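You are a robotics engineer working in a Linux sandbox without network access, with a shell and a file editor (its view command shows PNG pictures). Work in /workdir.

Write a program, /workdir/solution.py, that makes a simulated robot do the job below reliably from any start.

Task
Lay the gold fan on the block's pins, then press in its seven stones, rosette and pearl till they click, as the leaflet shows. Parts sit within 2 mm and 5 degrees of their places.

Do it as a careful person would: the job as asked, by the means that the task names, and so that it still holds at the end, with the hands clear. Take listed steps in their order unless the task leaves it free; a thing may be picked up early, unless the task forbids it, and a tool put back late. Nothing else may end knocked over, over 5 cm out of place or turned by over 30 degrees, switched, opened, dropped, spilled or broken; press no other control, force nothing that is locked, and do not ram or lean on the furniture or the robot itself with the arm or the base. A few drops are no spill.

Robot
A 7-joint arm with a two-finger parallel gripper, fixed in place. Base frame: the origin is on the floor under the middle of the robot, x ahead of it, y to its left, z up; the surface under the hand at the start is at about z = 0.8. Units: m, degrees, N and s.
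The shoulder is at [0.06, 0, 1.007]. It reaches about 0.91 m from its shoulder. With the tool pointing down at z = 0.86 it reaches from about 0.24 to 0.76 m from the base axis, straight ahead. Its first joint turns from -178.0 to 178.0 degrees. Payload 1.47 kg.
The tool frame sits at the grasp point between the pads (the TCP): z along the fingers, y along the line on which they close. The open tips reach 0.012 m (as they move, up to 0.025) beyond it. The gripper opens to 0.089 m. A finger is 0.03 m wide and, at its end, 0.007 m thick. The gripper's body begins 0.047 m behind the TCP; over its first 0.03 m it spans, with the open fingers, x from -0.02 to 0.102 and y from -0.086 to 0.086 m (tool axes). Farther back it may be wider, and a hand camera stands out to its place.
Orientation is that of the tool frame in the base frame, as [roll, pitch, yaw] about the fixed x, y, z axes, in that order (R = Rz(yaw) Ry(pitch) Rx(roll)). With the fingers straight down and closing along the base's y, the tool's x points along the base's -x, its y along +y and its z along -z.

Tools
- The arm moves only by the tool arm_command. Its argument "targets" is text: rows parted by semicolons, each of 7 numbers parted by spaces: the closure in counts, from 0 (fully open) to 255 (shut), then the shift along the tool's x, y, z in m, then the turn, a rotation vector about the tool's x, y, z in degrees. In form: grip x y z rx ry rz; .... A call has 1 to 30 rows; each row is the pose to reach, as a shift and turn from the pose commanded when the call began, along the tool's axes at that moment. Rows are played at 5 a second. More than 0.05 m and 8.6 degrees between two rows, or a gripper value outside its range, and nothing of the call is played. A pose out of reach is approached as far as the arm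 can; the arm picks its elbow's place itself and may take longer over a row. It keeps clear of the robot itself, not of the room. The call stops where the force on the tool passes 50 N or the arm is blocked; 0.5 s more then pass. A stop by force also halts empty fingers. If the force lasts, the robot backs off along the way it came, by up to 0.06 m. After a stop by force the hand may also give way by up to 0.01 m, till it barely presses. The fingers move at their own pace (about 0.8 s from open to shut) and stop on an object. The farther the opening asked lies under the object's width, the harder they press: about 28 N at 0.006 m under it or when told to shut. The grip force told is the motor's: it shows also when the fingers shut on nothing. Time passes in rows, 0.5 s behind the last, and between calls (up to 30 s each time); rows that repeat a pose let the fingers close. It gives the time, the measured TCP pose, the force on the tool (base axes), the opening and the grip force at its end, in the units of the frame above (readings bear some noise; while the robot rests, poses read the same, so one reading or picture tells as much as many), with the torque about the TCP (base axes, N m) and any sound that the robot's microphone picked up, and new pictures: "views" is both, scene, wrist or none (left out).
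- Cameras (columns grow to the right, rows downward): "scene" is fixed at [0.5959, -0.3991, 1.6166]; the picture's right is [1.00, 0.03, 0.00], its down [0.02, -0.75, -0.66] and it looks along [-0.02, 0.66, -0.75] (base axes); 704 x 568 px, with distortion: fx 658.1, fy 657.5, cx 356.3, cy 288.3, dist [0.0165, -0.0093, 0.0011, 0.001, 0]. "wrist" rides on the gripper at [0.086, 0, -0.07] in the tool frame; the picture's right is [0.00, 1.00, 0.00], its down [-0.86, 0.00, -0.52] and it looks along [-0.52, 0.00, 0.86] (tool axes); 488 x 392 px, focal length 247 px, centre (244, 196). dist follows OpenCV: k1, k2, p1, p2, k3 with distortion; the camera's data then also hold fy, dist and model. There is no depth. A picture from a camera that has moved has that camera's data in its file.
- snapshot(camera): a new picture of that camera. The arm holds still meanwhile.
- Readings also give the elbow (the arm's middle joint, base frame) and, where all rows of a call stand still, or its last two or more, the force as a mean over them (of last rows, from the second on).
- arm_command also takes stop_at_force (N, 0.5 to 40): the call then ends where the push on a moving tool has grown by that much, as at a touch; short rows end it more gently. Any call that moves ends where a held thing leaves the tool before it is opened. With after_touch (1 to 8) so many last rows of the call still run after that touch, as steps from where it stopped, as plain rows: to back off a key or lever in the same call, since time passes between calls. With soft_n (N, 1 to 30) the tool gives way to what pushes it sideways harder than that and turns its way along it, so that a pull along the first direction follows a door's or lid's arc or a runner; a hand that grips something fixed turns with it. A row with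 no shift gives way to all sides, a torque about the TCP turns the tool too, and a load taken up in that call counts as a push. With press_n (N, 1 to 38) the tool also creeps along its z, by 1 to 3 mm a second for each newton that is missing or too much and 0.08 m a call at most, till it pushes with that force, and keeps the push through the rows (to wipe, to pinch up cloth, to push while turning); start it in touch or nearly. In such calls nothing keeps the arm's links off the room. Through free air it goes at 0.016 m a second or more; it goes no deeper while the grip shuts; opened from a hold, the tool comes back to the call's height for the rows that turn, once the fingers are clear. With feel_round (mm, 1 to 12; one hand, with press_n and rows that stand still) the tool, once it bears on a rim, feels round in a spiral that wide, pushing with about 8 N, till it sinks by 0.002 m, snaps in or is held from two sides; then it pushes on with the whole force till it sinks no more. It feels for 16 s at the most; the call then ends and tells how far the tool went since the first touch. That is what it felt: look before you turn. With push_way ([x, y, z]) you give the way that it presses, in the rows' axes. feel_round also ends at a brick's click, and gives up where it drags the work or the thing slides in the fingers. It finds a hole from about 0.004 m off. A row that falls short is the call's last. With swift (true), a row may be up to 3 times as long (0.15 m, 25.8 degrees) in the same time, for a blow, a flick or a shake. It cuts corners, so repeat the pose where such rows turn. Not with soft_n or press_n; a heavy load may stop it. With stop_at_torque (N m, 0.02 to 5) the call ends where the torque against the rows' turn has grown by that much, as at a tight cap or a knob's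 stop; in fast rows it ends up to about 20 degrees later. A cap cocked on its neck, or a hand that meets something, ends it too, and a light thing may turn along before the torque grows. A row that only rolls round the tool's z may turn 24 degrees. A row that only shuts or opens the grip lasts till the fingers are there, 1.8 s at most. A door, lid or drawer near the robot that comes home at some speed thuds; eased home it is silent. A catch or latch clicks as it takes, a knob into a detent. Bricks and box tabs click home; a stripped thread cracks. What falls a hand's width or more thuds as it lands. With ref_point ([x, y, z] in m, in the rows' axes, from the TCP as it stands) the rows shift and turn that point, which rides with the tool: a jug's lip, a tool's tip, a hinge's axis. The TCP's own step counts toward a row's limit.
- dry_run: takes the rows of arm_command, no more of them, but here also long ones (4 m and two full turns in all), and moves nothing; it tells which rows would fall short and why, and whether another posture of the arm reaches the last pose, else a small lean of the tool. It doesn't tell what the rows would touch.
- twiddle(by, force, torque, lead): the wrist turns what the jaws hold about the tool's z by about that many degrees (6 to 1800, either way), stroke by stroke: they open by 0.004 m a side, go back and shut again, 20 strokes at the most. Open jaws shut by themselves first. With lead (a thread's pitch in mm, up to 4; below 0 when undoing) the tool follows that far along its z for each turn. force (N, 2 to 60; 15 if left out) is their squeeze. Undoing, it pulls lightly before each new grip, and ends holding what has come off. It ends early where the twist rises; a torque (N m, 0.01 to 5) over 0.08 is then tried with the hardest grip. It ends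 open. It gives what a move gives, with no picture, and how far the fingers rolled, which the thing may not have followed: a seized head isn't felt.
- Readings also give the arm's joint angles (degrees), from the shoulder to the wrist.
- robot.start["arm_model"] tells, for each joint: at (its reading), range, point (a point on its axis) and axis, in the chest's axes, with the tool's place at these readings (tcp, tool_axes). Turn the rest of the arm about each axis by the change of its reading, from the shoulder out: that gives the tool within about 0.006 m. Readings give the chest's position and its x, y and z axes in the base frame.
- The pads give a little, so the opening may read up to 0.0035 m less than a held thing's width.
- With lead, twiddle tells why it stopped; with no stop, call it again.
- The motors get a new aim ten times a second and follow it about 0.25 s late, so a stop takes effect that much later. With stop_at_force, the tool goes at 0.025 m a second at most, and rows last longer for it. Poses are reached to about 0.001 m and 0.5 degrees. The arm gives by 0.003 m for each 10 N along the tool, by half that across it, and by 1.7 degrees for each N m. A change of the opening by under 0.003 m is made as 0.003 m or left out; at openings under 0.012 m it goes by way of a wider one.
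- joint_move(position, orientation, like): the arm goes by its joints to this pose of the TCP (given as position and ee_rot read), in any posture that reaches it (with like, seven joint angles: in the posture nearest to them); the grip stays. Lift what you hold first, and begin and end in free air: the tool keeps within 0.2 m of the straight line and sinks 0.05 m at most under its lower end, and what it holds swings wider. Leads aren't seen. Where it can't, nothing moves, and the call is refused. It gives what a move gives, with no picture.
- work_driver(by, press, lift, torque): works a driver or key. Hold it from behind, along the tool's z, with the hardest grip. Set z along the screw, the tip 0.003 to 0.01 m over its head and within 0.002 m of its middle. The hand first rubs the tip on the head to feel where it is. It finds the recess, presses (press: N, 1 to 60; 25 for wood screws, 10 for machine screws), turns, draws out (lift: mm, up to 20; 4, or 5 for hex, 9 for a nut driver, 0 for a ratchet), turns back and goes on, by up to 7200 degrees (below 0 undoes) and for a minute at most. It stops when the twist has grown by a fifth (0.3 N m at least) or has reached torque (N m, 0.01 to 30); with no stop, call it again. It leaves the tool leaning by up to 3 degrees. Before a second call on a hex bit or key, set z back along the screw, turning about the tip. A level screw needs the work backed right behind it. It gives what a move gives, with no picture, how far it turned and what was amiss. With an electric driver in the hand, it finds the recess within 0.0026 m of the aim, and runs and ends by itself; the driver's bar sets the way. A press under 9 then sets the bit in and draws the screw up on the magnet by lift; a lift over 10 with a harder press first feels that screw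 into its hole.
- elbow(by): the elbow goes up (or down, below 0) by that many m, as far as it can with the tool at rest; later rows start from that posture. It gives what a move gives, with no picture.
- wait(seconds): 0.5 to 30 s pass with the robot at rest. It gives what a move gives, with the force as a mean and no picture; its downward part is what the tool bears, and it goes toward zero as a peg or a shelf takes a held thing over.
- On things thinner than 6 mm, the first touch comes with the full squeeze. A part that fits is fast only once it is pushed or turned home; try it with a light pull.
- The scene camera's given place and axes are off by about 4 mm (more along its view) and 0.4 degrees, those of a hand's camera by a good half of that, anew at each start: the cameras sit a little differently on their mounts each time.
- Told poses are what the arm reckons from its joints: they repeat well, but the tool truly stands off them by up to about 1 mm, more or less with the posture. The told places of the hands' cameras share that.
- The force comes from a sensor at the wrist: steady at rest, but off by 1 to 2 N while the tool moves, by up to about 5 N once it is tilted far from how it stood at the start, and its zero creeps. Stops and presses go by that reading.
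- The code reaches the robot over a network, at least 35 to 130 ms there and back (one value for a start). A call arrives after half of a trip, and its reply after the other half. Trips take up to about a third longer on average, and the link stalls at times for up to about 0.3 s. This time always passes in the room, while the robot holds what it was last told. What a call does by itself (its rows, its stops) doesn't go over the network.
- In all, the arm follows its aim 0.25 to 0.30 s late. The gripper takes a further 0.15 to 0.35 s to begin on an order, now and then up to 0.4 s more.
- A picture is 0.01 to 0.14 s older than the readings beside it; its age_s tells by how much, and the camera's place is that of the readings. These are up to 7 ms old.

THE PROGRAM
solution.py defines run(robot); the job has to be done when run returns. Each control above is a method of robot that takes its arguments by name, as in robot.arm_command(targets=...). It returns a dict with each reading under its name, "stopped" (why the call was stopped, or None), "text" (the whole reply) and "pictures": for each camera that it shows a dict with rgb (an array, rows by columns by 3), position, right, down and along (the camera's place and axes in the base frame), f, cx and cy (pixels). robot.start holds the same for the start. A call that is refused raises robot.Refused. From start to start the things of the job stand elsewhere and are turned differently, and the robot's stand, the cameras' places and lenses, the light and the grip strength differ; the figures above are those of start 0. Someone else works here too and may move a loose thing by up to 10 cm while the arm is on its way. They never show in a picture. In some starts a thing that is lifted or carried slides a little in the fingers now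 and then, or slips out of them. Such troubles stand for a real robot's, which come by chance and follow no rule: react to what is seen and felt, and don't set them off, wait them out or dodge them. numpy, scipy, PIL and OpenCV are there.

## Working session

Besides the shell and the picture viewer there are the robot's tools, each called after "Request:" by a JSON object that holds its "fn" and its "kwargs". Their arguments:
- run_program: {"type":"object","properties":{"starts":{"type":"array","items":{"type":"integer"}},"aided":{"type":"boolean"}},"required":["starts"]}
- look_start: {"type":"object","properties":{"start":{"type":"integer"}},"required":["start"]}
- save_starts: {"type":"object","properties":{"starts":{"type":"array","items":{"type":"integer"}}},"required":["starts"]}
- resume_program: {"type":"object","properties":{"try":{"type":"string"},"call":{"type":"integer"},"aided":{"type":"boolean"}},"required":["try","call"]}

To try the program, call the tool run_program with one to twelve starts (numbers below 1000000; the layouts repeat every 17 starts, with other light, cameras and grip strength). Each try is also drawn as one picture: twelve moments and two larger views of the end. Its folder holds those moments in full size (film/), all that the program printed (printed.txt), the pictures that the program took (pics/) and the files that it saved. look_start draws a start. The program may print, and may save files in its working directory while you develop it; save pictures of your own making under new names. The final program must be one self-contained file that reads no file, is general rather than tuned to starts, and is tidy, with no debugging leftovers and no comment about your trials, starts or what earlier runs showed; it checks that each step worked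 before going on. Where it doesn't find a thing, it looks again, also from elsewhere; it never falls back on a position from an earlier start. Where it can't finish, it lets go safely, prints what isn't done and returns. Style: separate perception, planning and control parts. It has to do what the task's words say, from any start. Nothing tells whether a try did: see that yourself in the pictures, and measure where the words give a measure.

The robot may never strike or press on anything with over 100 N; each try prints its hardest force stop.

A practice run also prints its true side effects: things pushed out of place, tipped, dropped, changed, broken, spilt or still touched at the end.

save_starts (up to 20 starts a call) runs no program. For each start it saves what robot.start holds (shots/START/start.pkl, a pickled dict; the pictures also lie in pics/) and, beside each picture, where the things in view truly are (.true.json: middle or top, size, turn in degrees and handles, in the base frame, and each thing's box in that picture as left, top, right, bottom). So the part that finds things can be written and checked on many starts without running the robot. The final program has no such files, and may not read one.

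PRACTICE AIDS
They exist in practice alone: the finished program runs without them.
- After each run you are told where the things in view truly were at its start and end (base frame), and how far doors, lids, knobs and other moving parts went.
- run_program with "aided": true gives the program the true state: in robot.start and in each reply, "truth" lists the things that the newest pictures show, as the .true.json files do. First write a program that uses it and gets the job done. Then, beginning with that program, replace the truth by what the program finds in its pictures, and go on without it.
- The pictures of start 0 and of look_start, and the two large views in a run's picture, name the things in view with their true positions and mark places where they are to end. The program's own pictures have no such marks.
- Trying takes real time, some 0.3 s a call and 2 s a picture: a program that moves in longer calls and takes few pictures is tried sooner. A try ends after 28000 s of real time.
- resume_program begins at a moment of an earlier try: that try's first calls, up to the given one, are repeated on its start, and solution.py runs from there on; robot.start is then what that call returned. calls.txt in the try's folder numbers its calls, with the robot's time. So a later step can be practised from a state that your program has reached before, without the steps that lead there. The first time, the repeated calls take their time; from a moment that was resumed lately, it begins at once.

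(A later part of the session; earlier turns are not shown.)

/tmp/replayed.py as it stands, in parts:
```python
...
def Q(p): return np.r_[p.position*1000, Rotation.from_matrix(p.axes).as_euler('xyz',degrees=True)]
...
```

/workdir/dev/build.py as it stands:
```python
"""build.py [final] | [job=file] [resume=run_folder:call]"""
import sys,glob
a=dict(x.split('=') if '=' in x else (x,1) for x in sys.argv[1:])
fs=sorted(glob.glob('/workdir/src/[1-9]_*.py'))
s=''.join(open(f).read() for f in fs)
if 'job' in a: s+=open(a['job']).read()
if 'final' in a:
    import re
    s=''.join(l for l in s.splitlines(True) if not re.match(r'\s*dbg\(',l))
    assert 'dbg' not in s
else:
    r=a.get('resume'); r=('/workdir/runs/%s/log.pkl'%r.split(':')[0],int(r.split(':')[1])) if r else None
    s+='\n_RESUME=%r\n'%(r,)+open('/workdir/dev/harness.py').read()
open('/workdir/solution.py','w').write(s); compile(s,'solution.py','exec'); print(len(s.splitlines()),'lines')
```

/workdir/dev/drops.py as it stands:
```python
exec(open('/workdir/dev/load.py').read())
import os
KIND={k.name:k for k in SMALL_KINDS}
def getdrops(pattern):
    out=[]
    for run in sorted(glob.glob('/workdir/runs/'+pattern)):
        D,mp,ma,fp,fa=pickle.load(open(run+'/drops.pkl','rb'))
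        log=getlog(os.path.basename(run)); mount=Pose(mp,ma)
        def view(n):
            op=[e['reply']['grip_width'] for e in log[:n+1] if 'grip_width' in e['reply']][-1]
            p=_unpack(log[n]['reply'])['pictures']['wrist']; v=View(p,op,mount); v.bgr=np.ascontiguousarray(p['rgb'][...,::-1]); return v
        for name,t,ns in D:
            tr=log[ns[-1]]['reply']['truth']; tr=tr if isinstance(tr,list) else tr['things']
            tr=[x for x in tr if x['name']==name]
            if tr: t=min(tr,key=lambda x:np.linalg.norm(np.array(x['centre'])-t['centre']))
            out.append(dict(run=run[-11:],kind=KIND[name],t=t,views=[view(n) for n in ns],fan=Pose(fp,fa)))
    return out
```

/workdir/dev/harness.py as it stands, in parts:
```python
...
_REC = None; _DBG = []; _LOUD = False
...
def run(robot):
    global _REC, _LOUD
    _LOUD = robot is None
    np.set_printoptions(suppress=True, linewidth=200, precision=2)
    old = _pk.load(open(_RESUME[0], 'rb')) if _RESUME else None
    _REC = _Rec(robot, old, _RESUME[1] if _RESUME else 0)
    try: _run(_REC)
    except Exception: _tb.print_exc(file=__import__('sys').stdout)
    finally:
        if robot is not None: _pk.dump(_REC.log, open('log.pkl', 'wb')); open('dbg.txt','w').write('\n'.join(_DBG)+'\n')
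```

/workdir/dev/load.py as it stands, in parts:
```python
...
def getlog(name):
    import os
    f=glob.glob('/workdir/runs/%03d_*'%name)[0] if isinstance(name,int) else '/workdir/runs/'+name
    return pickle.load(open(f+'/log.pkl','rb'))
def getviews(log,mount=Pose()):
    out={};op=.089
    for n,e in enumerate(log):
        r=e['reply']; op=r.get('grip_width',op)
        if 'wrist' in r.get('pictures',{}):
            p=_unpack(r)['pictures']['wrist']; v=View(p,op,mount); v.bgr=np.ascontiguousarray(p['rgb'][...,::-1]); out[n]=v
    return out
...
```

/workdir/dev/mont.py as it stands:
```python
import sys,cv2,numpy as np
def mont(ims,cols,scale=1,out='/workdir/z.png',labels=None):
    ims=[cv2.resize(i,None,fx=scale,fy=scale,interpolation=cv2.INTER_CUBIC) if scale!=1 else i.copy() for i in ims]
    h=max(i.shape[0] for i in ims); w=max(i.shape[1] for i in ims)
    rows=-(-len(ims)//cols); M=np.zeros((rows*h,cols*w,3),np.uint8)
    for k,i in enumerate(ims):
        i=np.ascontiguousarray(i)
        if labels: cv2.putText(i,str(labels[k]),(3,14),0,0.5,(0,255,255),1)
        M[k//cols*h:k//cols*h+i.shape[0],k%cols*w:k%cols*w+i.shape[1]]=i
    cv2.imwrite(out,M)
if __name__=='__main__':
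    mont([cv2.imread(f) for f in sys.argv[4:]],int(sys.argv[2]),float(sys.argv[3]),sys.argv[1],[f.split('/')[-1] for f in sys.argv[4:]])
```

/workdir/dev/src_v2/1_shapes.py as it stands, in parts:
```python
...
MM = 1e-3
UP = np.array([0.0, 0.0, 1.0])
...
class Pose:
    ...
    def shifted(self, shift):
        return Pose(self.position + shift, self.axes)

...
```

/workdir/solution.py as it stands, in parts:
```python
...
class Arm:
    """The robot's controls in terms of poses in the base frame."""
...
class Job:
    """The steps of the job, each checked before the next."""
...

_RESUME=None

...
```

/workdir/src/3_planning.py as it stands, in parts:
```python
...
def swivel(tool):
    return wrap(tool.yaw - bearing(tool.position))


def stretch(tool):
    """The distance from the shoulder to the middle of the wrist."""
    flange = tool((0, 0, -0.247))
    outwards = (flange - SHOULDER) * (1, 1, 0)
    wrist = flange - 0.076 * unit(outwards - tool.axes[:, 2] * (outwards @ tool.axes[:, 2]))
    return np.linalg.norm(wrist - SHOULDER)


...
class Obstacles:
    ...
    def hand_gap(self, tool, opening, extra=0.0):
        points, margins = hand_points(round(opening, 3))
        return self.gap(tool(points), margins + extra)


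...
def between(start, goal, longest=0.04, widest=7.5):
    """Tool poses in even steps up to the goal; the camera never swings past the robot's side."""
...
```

```bash
cd /workdir && for s in 47 50 52 53; do echo == $s; tac runs/025_start$s/dbg.txt | awk '{print} /DROP/{c++; if(c=='$([ $s = 52 ] && echo 2 || echo 1)') exit}' | tac | head -$([ $s = 52 ] && echo 50 || echo 20); done
```

```text
== 47
[193] DROP green stone [396.4  594.69 853.6 ] [-49.13  16.65  33.6 ]
[193] trouble test drop of green stone
[198] trouble the green stone is not where it was
[213] green stone 1 [423.18 581.17 824.     0.     0.  ] 0.69 40 level 824.0
[215] green stone 2 [420.18 587.76 830.5  -90.    90.  ] 0.67 81 level 824.0
[215] trouble the green stone cannot be gripped where it lies
[220] green stone 1 [422.74 581.11 824.     0.     0.  ] 0.67 37 level 824.0
[222] green stone 2 [422.84 580.99 824.     0.     0.  ] 0.62 66 level 824.0
[222] grasp [420.37 573.38 854.08  72.   180.  ] 18.0 True [ 8.   -0.   22.28]
[226] trouble the fingers closed to 0 mm instead of on the green stone
[231] green stone 1 [425.69 582.91 824.     0.     0.  ] 0.63 37 level 824.0
[233] green stone 2 [425.58 582.97 824.     0.     0.  ] 0.56 61 level 824.0
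[233] grasp [421.36 570.   853.39  72.   172.  ] 18.0 False [10.5  -0.   23.28]
[236] trouble the fingers closed to 0 mm instead of on the green stone
[241] green stone 1 [424.55 584.47 824.     0.     0.  ] 0.66 38 level 824.0
[243] green stone 2 [424.45 584.44 824.     0.     0.  ] 0.6 65 level 824.0
[243] grasp [421.61 571.1  853.39  78.   172.  ] 18.0 False [10.5  -0.   23.28]
[246] trouble the fingers closed to 0 mm instead of on the green stone
[251] green stone 1 [424.12 584.83 824.     0.     0.  ] 0.71 41 level 824.0
[253] green stone 2 [424.05 584.82 824.     0.     0.  ] 0.61 67 level 824.0
== 50
[187] DROP blue stone [368.86 409.9  854.54] [11.14 16.16 34.54]
[187] trouble test drop of blue stone
[194] blue stone 1 [357.35 382.91 824.     0.     0.  ] 0.74 50 level 824.0
[196] blue stone 2 [357.24 382.62 824.     0.     0.  ] 0.77 95 level 824.0
[196] grasp [356.72 377.65 854.1   84.   180.  ] 27.0 True [ 5.  -0.  22.3]
[201] trouble the arm stopped in row 2: the held thing left the tool
[208] blue stone 1 [356.43 383.65 824.     0.     0.  ] 0.78 52 level 824.0
[210] blue stone 2 [356.47 383.47 824.     0.     0.  ] 0.78 97 level 824.0
[210] grasp [358.01 378.71 854.1  108.   180.  ] 27.0 True [ 5.   0.  22.3]
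[213] trouble the fingers closed to 0 mm instead of on the blue stone
[218] blue stone 1 [355.6 384.2 824.    0.    0. ] 0.76 51 level 824.0
[220] blue stone 2 [355.67 383.91 824.     0.     0.  ] 0.76 94 level 824.0
[220] grasp [356.71 379.02 854.1  102.   180.  ] 27.0 True [ 5.  -0.  22.3]
[225] trouble the arm stopped in row 2: the held thing left the tool
[232] blue stone 1 [356.32 384.31 824.     0.     0.  ] 0.78 52 level 824.0
[234] blue stone 2 [356.29 384.   824.     0.     0.  ] 0.8 100 level 824.0
[234] grasp [356.29 379.   854.1   90.   180.  ] 27.0 True [ 5.  -0.  22.3]
[237] trouble the fingers closed to 0 mm instead of on the blue stone
[242] blue stone 1 [357.48 385.15 824.     0.     0.  ] 0.84 56 level 824.0
[244] blue stone 2 [357.38 384.92 824.     0.     0.  ] 0.83 103 level 824.0
== 52
[153] DROP blue stone [568.79 423.5  851.31] [43.25 17.05 31.31]
[153] trouble test drop of blue stone
[160] blue stone 1 [433.62 337.27 800.     0.     0.  ] 1.0 67 level 800.0
[162] blue stone 2 [433.69 337.36 800.     0.     0.  ] 0.99 124 level 800.0
[162] grasp [429.98 334.01 830.1   42.   180.  ] 27.0 True [ 5.  -0.  22.3]
[170] held [ 5.67 -0.   29.68] -> [ 5.23  0.13 29.43] 0.25 0.65 20
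[170] fan [-0.67 -0.35  0.18] 0.19 0.91 182
[172] high 0.2 [-0.3, -0.1, 0.9]
[173] pressed [ 0.36 -0.07 -0.17] 1 [-0.4, -0.7, 0.5] stopped in row 14: the force o
[178] blue stone 1 [ 535.82  424.79  831.5  -120.     90.  ] 0.95 70 level 824.0
[180] blue stone 2 [ 536.08  424.63  831.5  -150.     90.  ] 0.85 112 level 824.0
[180] grasp [524.94 407.43 851.04  57.06 147.  ] 23.0 False [ 0.   0.  23.3]
[184] trouble the fingers closed to 0 mm instead of on the blue stone
[189] blue stone 1 [ 536.55  427.48  831.5  -150.     90.  ] 0.7 48 level 824.0
[191] blue stone 2 [532.63 421.52 824.     0.     0.  ] 0.66 75 level 824.0
[193] blue stone 2 [535.73 427.77 831.5  -90.    90.  ] 0.79 101 level 824.0
[195] blue stone 2 [ 536.39  427.52  831.5  -150.     90.  ] 0.67 84 level 824.0
[195] grasp [524.75 409.87 852.05  56.61 147.  ] 20.0 False [ 0.   0.  24.5]
[199] trouble the fingers closed to 0 mm instead of on the blue stone
[204] blue stone 1 [533.37 421.98 824.     0.     0.  ] 0.63 39 level 824.0
[206] blue stone 2 [ 538.7   425.99  831.5  -150.     90.  ] 0.74 92 level 824.0
[208] blue stone 2 [533.46 422.06 824.     0.     0.  ] 0.56 68 level 824.0
[208] grasp [538.16 415.59 854.1  126.   180.  ] 27.0 True [ 8.   0.  22.3]
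[214] trouble the arm stopped in row 2: the held thing left the tool
[221] blue stone 1 [ 540.23  425.92  831.5  -150.     90.  ] 0.63 47 level 824.0
[223] trouble the blue stone is not where it was
[230] blue stone 1 [ 540.11  426.38  831.5  -150.     90.  ] 0.63 47 level 824.0
[232] trouble the blue stone is not where it was
[239] blue stone 1 [ 540.17  426.06  831.5  -150.     90.  ] 0.64 48 level 824.0
[241] trouble the blue stone is not where it was
[248] blue stone 1 [ 540.06  426.34  831.5  -150.     90.  ] 0.65 49 level 824.0
[250] blue stone 2 [ 540.17  425.94  831.5  -150.     90.  ] 0.5 67 level 824.0
[250] grasp [535.93 417.7  853.8  120.13 180.  ] 27.0 False [ 5.   0.  22.3]
[255] spot [482.27 370.84 829.56  42.1  180.  ] 90.0
[258] DROP blue stone [491.42 367.97 842.99] [ 28.26 -77.    22.99]
[258] trouble test drop of blue stone
[265] blue stone 1 [551.78 354.61 807.5  150.    90.  ] 0.96 71 level 800.0
[267] blue stone 2 [551.91 354.61 807.5  150.    90.  ] 0.87 118 level 800.0
[267] grasp [541.93 349.59 829.8   70.98 180.  ] 27.0 False [ 8.  -0.  22.3]
[272] spot [514.54 333.97 829.12  35.2  180.  ] 90.0
[279] blue stone 1 [528.29 334.55 807.5  120.    90.  ] 0.93 70 level 800.0
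[281] blue stone 2 [528.25 334.59 807.5  120.    90.  ] 0.9 121 level 800.0
[281] grasp [521.62 345.11 829.31 122.21 168.  ] 27.0 False [-0.   0.  22.3]
[286] spot [502.31 335.78 827.4    8.4  122.  ] 20.22
[294] blue stone 1 [516.72 338.33 800.     0.     0.  ] 0.89 58 level 800.0
[295] trouble the arm fell short
[300] blue stone 1 [516.85 338.3  800.     0.     0.  ] 0.94 62 level 800.0
[301] trouble the arm fell short
[306] blue stone 1 [516.89 338.36 800.     0.     0.  ] 1.0 67 level 800.0
[307] trouble the arm fell short
== 53
[157] DROP blue stone [467.7  539.4  860.56] [-10.63  28.16  40.56]
[157] trouble test drop of blue stone
[162] blue stone 1 [441.11 539.23 831.5   30.    90.  ] 1.0 78 level 824.0
[164] blue stone 2 [441.09 539.26 831.5   30.    90.  ] 0.9 125 level 824.0
[164] grasp [450.87 547.52 853.8   40.2  180.  ] 20.0 False [-5.   0.  22.3]
[170] spot [363.99 473.99 827.4   16.5  122.  ] 31.8
[170] trouble there is no clear way
[171] spot [363.99 473.99 827.4   16.5  122.  ] 31.8
[171] trouble there is no clear way
[172] spot [363.99 473.99 827.4   16.5  122.  ] 31.8
[172] trouble there is no clear way
[173] spot [363.99 473.99 827.4   16.5  122.  ] 31.8
[173] trouble there is no clear way
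[174] spot [363.99 473.99 827.4   16.5  122.  ] 31.8
[174] trouble there is no clear way
[175] spot [363.99 473.99 827.4   16.5  122.  ] 31.8
[175] trouble there is no clear way
[176] spot [363.99 473.99 827.4   16.5  122.  ] 31.8
[176] trouble there is no clear way
[177] spot [363.99 473.99 827.4   16.5  122.  ] 31.8
```

```bash
cd /workdir && cat dev/replay.py; cat > /tmp/a.py <<'E'
import sys; sys.path.insert(0,'/workdir/dev')
exec(open('/workdir/dev/load.py').read())
log=getlog('025_start52')
print(log[290]['reply'].keys())
for n in list(range(278,302)):
    e=log[n]; r=e['reply']; print(n,e['name'],r.get('position'),r.get('ee_rot'),r.get('grip_width'),r.get('joint angles',r.get('joint_angles')),r.get('stopped'))
print(log[295]['reply']['text'])
print(log[0]['reply']['arm_model'])
E
python3 /tmp/a.py
```

```text
"""replay.py run_folder [job.py] : offline replay of a recorded run through the current code"""
import sys,glob
sys.path.insert(0,'/workdir/dev')
src=''.join(open(f).read() for f in sorted(glob.glob('/workdir/src/[1-9]_*.py')))
if len(sys.argv)>2: src+=open(sys.argv[2]).read()
src+='\n_RESUME=(%r,10**9)\n'%(glob.glob('/workdir/runs/%s*'%sys.argv[1])[0]+'/log.pkl')+open('/workdir/dev/harness.py').read()
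open('/tmp/replayed.py','w').write(src)
exec(compile(src,'/tmp/replayed.py','exec'))
try: run(None)
except SystemExit as e: print(e)
dict_keys(['stopped', 'text', 'time', 'position', 'ee_rot', 'wrist_force', 'mean force', 'ft_torque', 'grip_width', 'gripper_force', 'joint angles', 'elbow', "joints allow a turn about the tool's z of", 'chest position', 'chest axes', 'truth', 'pictures'])
278 arm_command [0.4638, 0.2984, 0.8686] [180.0, -0.2, 35.1] 0.0268 [24.0, 13.1, 13.0, 118.2, -3.8, 48.9, 4.1] None
279 snapshot None None None None None
280 arm_command [0.5215, 0.3454, 0.8544] [-180.0, 12.1, 123.1] 0.0268 [23.3, 30.0, 21.1, 97.3, -26.2, 59.2, -66.6] None
281 snapshot None None None None None
282 arm_command [0.5212, 0.3444, 0.8445] [-179.6, 11.8, 122.4] 0.0268 [23.3, 31.0, 20.8, 97.3, -26.2, 58.6, -65.9] None
283 arm_command [0.522, 0.345, 0.8293] [-179.5, 11.8, 122.4] 0.0268 [23.6, 32.5, 20.4, 97.7, -27.0, 57.0, -65.2] None
284 arm_command [0.522, 0.3451, 0.8295] [-179.6, 11.8, 122.4] 0.0148 [23.6, 32.5, 20.4, 97.7, -27.0, 57.0, -65.2] None
285 snapshot None None None None None
286 arm_command [0.5215, 0.3446, 0.8416] [-179.6, 11.8, 122.4] 0.0148 [23.4, 31.3, 20.8, 97.3, -26.4, 58.3, -65.8] None
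287 arm_command [0.5114, 0.3393, 0.8521] [-179.8, -25.1, 62.0] 0.0148 [8.7, 17.7, 27.3, 126.2, 14.2, 16.2, -41.7] None
288 arm_command [0.5022, 0.3359, 0.8352] [179.9, -58.2, 8.7] 0.0148 [44.3, 37.0, 15.5, 128.9, 58.4, -56.6, -21.1] None
289 arm_command [0.5021, 0.3365, 0.8258] [179.9, -58.3, 8.7] 0.0148 [44.3, 38.6, 15.3, 128.6, 57.3, -57.3, -19.8] stopped in row 6: the force on the tool changed by as much as was asked; the commanded pose now lies on the row's line, as far along as the tool got
290 arm_command [0.5021, 0.3365, 0.8258] [179.9, -58.3, 8.7] 0.0208 [44.3, 38.6, 15.3, 128.6, 57.3, -57.3, -19.8] None
291 arm_command [0.5018, 0.3362, 0.8479] [179.9, -58.2, 8.7] 0.0208 [44.4, 34.7, 15.6, 129.2, 60.0, -55.4, -22.8] None
292 arm_command [0.502, 0.3362, 0.8481] [179.9, -58.3, 8.7] 0.0268 [44.4, 34.7, 15.6, 129.2, 60.0, -55.4, -22.8] None
293 arm_command [0.4658, 0.2963, 0.8687] [180.0, 0.0, 38.1] 0.0268 [10.7, 49.9, 48.8, 75.5, 142.5, -70.9, -157.0] None
294 snapshot None None None None None
295 arm_command [0.5147, 0.3362, 0.8682] [-180.0, 0.0, 36.2] 0.0268 [27.6, 73.7, 57.9, 26.8, 125.6, -91.2, -166.2] None
296 arm_command [0.5148, 0.3362, 0.8682] [-180.0, 0.0, 36.2] 0.0328 [27.5, 73.6, 57.9, 26.9, 125.6, -91.2, -166.2] None
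297 arm_command [0.5123, 0.3358, 0.8842] [-179.9, -0.2, 36.2] 0.0328 [28.4, 73.3, 60.5, 24.3, 123.3, -93.6, -166.7] None
298 arm_command [0.5123, 0.3357, 0.884] [180.0, -0.2, 36.2] 0.0268 [28.4, 73.3, 60.5, 24.4, 123.3, -93.6, -166.7] None
299 arm_command [0.46, 0.2961, 0.8697] [-179.9, 0.0, 36.3] 0.0268 [4.6, 55.0, 62.5, 78.7, 131.3, -75.1, -147.4] None
300 snapshot None None None None None
301 arm_command [0.5137, 0.3372, 0.8695] [179.9, -0.1, 36.0] 0.0268 [26.5, 73.5, 61.4, 29.0, 122.5, -91.4, -164.3] None
time: 491.7
position: [0.5147, 0.3362, 0.8682]
ee_rot: [-180.0, 0.0, 36.2]
wrist_force: [0.3, 0.0, 0.5]
ft_torque: [-0.02, 0.02, -0.01]
grip_width: 0.0268
gripper_force: 0.1
joint angles: [27.6, 73.7, 57.9, 26.8, 125.6, -91.2, -166.2]
elbow: [0.2959, 0.1731, 1.063]
out of reach, approached as far as the arm can: row 5 (row 5: joint 6 at its end (1 is at the shoulder); short by 0.011 m and 0.0 degrees)
joints allow a turn about the tool's z of: [340.0, -10.0]
chest position: [0.0001, 0.0003, 1.0069]
chest axes: [[1.0, 0.0, 0.0], [0.0, 1.0, 0.0], [0.0, 0.0, 1.0]]
{'at': [72.9, -27.53, -35.18, 116.31, -15.47, 86.9, -138.24], 'range': [[-175.0, 175.0], [-116.0, 118.0], [-175.0, 175.0], [-3.0, 181.0], [-175.0, 175.0], [-95.0, 178.0], [-175.0, 175.0]], 'point': [[0.06, 0.0, 0.0], [0.06, 0.0, 0.0], [0.0202, -0.1295, 0.2598], [0.0603, -0.102, 0.2797], [0.3322, 0.1131, 0.3356], [0.3322, 0.1131, 0.3356], [0.3889, 0.1636, 0.2386]], 'axis': [[0.0, 0.0, 1.0], [-0.9558, 0.294, 0.0], [-0.1359, -0.4418, 0.8867], [-0.631, 0.7286, 0.2663], [0.7449, 0.665, -0.0543], [-0.6659, 0.746, -0.0001], [-0.0001, -0.0002, -1.0]], 'slides': [False, False, False, False, False, False, False], 'tcp': [0.3889, 0.1636, 0.0888], 'tool_axes': [[-1.0, 0.0001, 0.0001], [0.0001, 1.0, -0.0002], [-0.0001, -0.0002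, -1.0]]}
```

```bash
cd /workdir && cat > /tmp/j.py <<'E'
exec(open('/workdir/dev/job7.py').read())
_pr=plan_route
def plan_route(obstacles,start,goal,opening,load=None):
    r=_pr(obstacles,start,goal,opening,load)
    if r is None:
        for t in between(start,goal,.01,5):
            print(Q(t), round(stretch(t),3), swivel(t).round(), [round(obstacles.hand_gap(t.shifted(UP*h),opening,4*MM)*1000) for h in (0,.02,.06,.11,.21)])
        raise SystemExit
    return r
E
timeout 550 python3 dev/replay.py 025_start53 /tmp/j.py | tail -30
```

```text
[164] blue stone 2 [441.09 539.26 831.5   30.    90.  ] 0.9 125 level 824.0
[164] grasp [450.87 547.52 853.8   40.2  180.  ] 20.0 False [-5.   0.  22.3]
[170] spot [363.99 473.99 827.4   16.5  122.  ] 31.8
Traceback (most recent call last):
  File "/tmp/replayed.py", line 1753, in run
    try: _run(_REC)
         ~~~~^^^^^^
  File "<string>", line 30, in run
  File "/tmp/replayed.py", line 1688, in run
    while steps and job.attempt(steps[0][1]):
                    ~~~~~~~~~~~^^^^^^^^^^^^^
  File "<string>", line 10, in my_attempt
  File "/tmp/replayed.py", line 1669, in attempt
    step()
    ~~~~^^
  File "/tmp/replayed.py", line 1626, in set_part
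    self.fetch(kind, bench.fan.pose @ Pose(spot))
    ~~~~~~~~~~^^^^^^^^^^^^^^^^^^^^^^^^^^^^^^^^^^^
  File "/tmp/replayed.py", line 1557, in fetch
    self.put_down()
    ~~~~~~~~~~~~~^^
  File "/tmp/replayed.py", line 1542, in put_down
    self.go(goal and goal.shifted(UP * 0.008))
    ~~~~~~~^^^^^^^^^^^^^^^^^^^^^^^^^^^^^^^^^^^
  File "/tmp/replayed.py", line 1377, in go
    route = plan_route(Obstacles(self.bench), self.arm.pose, goal, self.arm.opening, self.held and self.held.body())
  File "/tmp/replayed.py", line 1701, in plan_route
    print(Q(t), round(stretch(t),3), swivel(t).round(), [round(obstacles.hand_gap(t.shifted(UP*h),opening,4*MM)*1000) for h in (0,.02,.06,.11,.21)])
                                     ^^^^^^^^^^^^^^^
AttributeError: 'float' object has no attribute 'round'
```

```bash
cd /workdir && sed -i 's/swivel(t).round()/round(swivel(t))/' /tmp/j.py && timeout 550 python3 dev/replay.py 025_start53 /tmp/j.py | tail -22
cat > /tmp/a.py <<'E'
import sys; sys.path.insert(0,'/workdir/dev')
exec(open('/workdir/dev/load.py').read())
ims=[]
for name,ns in (('025_start47',(213,215,222)),('025_start50',(194,196)),('025_start52',(178,180,191)),('025_start53',(162,164)),('025_start51',(136,138))):
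    log=getlog(name);V=getviews(log)
    for n in ns:
        ims.append(cv2.resize(V[n].bgr[90:330,124:364],None,fx=1.5,fy=1.5,interpolation=cv2.INTER_CUBIC))
cv2.imwrite('/workdir/z.png',np.vstack([np.hstack(ims[i:i+4]) for i in (0,4,8)]))
E
python3 /tmp/a.py
```

```text
[162] blue stone 1 [441.11 539.23 831.5   30.    90.  ] 1.0 78 level 824.0
[164] blue stone 2 [441.09 539.26 831.5   30.    90.  ] 0.9 125 level 824.0
[164] grasp [450.87 547.52 853.8   40.2  180.  ] 20.0 False [-5.   0.  22.3]
[170] spot [363.99 473.99 827.4   16.5  122.  ] 31.8
[ 445.6   542.61  864.2  -179.91   -3.22   39.09] 0.585 -16 [4, 52, 52, 52, 52]
[ 440.5   538.32  862.4  -179.91   -6.65   37.67] 0.564 -17 [3, 62, 62, 62, 62]
[ 435.4   534.03  860.6  -179.92  -10.07   36.26] 0.543 -19 [1, 65, 72, 72, 72]
[ 430.3   529.75  858.8  -179.92  -13.49   34.84] 0.524 -20 [0, 65, 83, 83, 83]
[ 425.2   525.46  857.   -179.93  -16.92   33.43] 0.505 -22 [-1, 74, 88, 88, 94]
[ 420.09  521.17  855.2  -179.93  -20.34   32.02] 0.487 -23 [-1, 82, 87, 87, 105]
[ 414.99  516.88  853.4  -179.94  -23.76   30.6 ] 0.469 -25 [-10, 87, 87, 92, 116]
[ 409.89  512.59  851.6  -179.94  -27.19   29.19] 0.453 -26 [-11, 69, 86, 101, 128]
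[ 404.79  508.3   849.8  -179.95  -30.61   27.78] 0.438 -28 [-8, 70, 92, 112, 120]
[ 399.69  504.01  848.   -179.95  -34.04   26.37] 0.425 -30 [-3, 72, 101, 101, 101]
[ 394.59  499.72  846.2  -179.96  -37.46   24.96] 0.412 -31 [0, 44, 83, 83, 83]
[ 389.49  495.44  844.4  -179.96  -40.88   23.54] 0.401 -33 [5, 47, 66, 66, 66]
[ 384.39  491.15  842.6  -179.97  -44.31   22.13] 0.391 -34 [8, 38, 51, 51, 51]
[ 379.29  486.86  840.8  -179.97  -47.73   20.72] 0.382 -36 [14, 36, 36, 36, 36]
[ 374.19  482.57  839.   -179.98  -51.15   19.32] 0.375 -38 [19, 23, 23, 23, 23]
[ 369.09  478.28  837.2  -179.99  -54.58   17.91] 0.369 -39 [10, 10, 10, 10, 10]
[363.99 473.99 835.4  180.   -58.    16.5 ] 0.364 -41 [-1, -1, -1, -1, -1]
```

View /workdir/z.png

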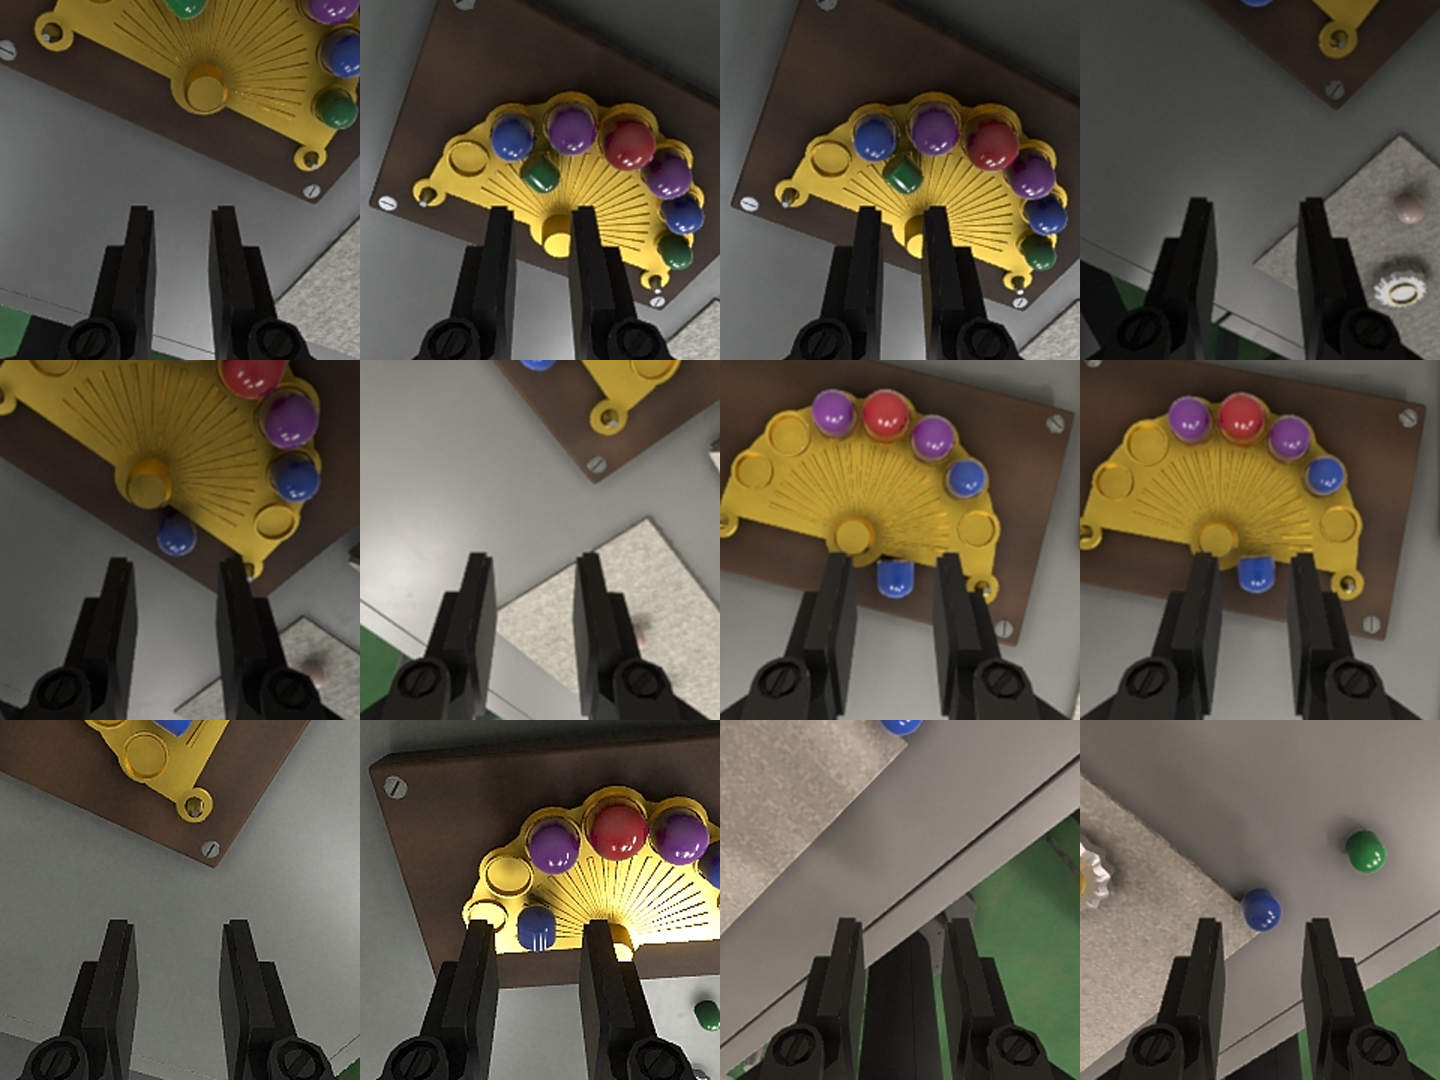

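```bash
cd /workdir && ls /tmp/cap*.pkl; cat dev/t3.py; cat dev/t5.py; cat > /tmp/a.py <<'E'
import sys; sys.path.insert(0,'/workdir/dev')
exec(open('/workdir/dev/load.py').read())
log=getlog('025_start47')
T=log[213]['reply']['truth']; print(type(T))
for t in (T if isinstance(T,list) else T['things']):
    if 'green' in t['name'] or 'fan' in t['name']: print(t)
E
python3 /tmp/a.py; ls runs/*/drops.pkl
```

```text
/tmp/cap1.pkl
/tmp/cap2.pkl
/tmp/cap3.pkl
exec(open('/workdir/dev/load.py').read())
import collections,time
KIND={k.name:k for k in SMALL_KINDS+(FAN,)}
def mk(raw):
    v=View(raw[0],raw[1]); v.camera=Pose(raw[2],raw[3]); v.bgr=np.ascontiguousarray(raw[0]['rgb'][...,::-1]); return v
caps=[c for f in sys.argv[1:] for c in pickle.load(open(f,'rb'))]
st=collections.defaultdict(list)
for c in caps:
    k=KIND[c['kind']]; vs=[mk(r) for r in c['views']]
    if c['what']=='loose':
        lv=0.803 if c['res'][2]>0.8015 else 0.8
        for n in (1,2):
            t=time.process_time()
            f=measure(vs[:n],Part(k,Pose(c['guess'],c['axes'])),lv)
            d=(f.pose.position-c['res'])*1000
            st[k.name,n].append([*d,f.pose.tilt,f.support,min(f.shares),time.process_time()-t])
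            if f.pose.tilt>2 or np.linalg.norm(d)>1.5 or min(f.shares)<.4: print('ODD',c['run'],k.name,n,d,f.pose.tilt,f.support,f.shares)
    else:
        h=Part(k,Pose(c['guess'],c['axes'])); f=measure_held(vs[0],h,False)
        d=(vs[0].tool.local(f.pose.position)-c['guess'])*1000
        st[k.name,0].append([*d,f.pose.tilt,f.support,0,0])
for key in sorted(st):
    a=np.array(st[key]); print(key,len(a),'mean',a.mean(0),'sd',a.std(0)[:3],'minsup',a[:,4].min().round(2))
exec(open('/workdir/dev/drops.py').read())
D=getdrops('020_*')+getdrops('021_*') if glob.glob('/workdir/runs/021_*/drops.pkl') else getdrops('020_*')
for i,d in enumerate(D):
    k,t,vs,fan=d['kind'],d['t'],d['views'],d['fan']
    b=Bench(Pose.flat(fan.position,fan.yaw)); b.seated=[Part(FAN,fan)]
    seen=[p for p in b.note(vs[0]) if p.kind is k and np.linalg.norm((p.pose.position-t['centre'])[:2])<.012]
    s='%2d %s %-12s tilt %3d z %.0f'%(i,d['run'],k.name,t['tilt'],t['centre'][2]*1000)
    if not seen: print(s,'NOT SPOTTED'); continue
    p=seen[0]; lv=b.level(p.grip_point)
    if lv==TABLE_Z and t['foot_top_z'][0]>.802: lv=.803
    s+=' lv %.0f foot %.0f'%(lv*1000,t['foot_top_z'][0]*1000)
    for n in (1,2):
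        f=measure(vs[:n],p,lv); p.pose=f.pose
        s+=' | tilt %3.0f err %s sh %s'%(f.pose.tilt,((f.pose(UP*k.height/2)-t['centre'])*1000).round(1),np.round(f.shares,2))
    print(s, b.stands_level(p))
<class 'list'>
{'name': 'fan setting', 'centre': [0.439, 0.565, 0.827], 'size': [0.13, 0.078, 0.014], 'yaw': -45.0, 'tilt': 0, 'foot_top_z': [0.82, 0.834]}
{'name': 'green stone', 'centre': [0.468, 0.524, 0.83], 'size': [0.013, 0.013, 0.014], 'yaw': -69.0, 'tilt': 0, 'foot_top_z': [0.823, 0.837]}
{'name': 'green stone', 'centre': [0.424, 0.581, 0.83], 'size': [0.013, 0.013, 0.014], 'yaw': 23.0, 'tilt': 90, 'foot_top_z': [0.82, 0.839]}
runs/020_start24/drops.pkl
runs/020_start25/drops.pkl
runs/020_start32/drops.pkl
runs/020_start33/drops.pkl
```

```bash
cd /workdir && cat > dev/hook.py <<'E'

_CAPS = []
def _hook():
    global measure
    look, init, meas = Arm.look, Job.__init__, measure
    def my_look(self):
        v = look(self); v.n = len(_REC.log) - 1; return v
    def my_init(self, robot):
        init(self, robot); _CAPS.append(self)
    def raw(p): return p and (p.position.copy(), p.axes.copy())
    def my_measure(views, part, *a, **k):
        job = _CAPS[0]; b = job.bench; guess = raw(part.pose)
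        fit = meas(views, part, *a, **k)
        _CAPS.append(dict(ns=[v.n for v in views], kind=part.kind.name, guess=guess, res=raw(fit.pose), mount=raw(job.arm.mount_error),
                          block=raw(b.block), mat=raw(b.mat), seated=[(p.kind.name, raw(p.pose)) for p in b.seated]))
        return fit
    Arm.look, Job.__init__, measure = my_look, my_init, my_measure
_hook()
E
cat > dev/recap.py <<'E'
import sys,pickle
d=sys.argv[1]
s=open(d+'/solution.py').read().replace('_RESUME=None','_RESUME=(%r,10**9)'%(d+'/log.pkl'))+open('/workdir/dev/hook.py').read()
exec(compile(s,'x','exec'))
import io,contextlib
with contextlib.redirect_stdout(io.StringIO()):
    try: run(None)
    except SystemExit as e: pass
pickle.dump(_CAPS[1:],open(d+'/caps.pkl','wb')); print(d,len(_CAPS))
E
python3 - <<'E'
s=open('/workdir/dev/harness.py').read()
s=s.replace("open('dbg.txt','w')","_pk.dump(_CAPS[1:], open('caps.pkl', 'wb')); open('dbg.txt','w')")
open('/workdir/dev/harness.py','w').write(s)
s=open('/workdir/dev/build.py').read()
s=s.replace("+open('/workdir/dev/harness.py').read()","+open('/workdir/dev/harness.py').read()+open('/workdir/dev/hook.py').read()")
open('/workdir/dev/build.py','w').write(s)
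E
export OMP_NUM_THREADS=1 OPENBLAS_NUM_THREADS=1; time (ls -d runs/025_* | xargs -P2 -n1 timeout 280 python3 dev/recap.py); cat dev/drops.py
```

```text
runs/025_start48 48
runs/025_start47 37
runs/025_start50 39
runs/025_start49 83
runs/025_start52 43
runs/025_start51 88
runs/025_start53 19
runs/025_start54 86
exec(open('/workdir/dev/load.py').read())
import os
KIND={k.name:k for k in SMALL_KINDS}
def getdrops(pattern):
    out=[]
    for run in sorted(glob.glob('/workdir/runs/'+pattern)):
        D,mp,ma,fp,fa=pickle.load(open(run+'/drops.pkl','rb'))
        log=getlog(os.path.basename(run)); mount=Pose(mp,ma)
        def view(n):
            op=[e['reply']['grip_width'] for e in log[:n+1] if 'grip_width' in e['reply']][-1]
            p=_unpack(log[n]['reply'])['pictures']['wrist']; v=View(p,op,mount); v.bgr=np.ascontiguousarray(p['rgb'][...,::-1]); return v
        for name,t,ns in D:
            tr=log[ns[-1]]['reply']['truth']; tr=tr if isinstance(tr,list) else tr['things']
            tr=[x for x in tr if x['name']==name]
            if tr: t=min(tr,key=lambda x:np.linalg.norm(np.array(x['centre'])-t['centre']))
            out.append(dict(run=run[-11:],kind=KIND[name],t=t,views=[view(n) for n in ns],fan=Pose(fp,fa)))
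    return out
real	8m33.224s
user	13m33.530s
sys	0m2.024s
```

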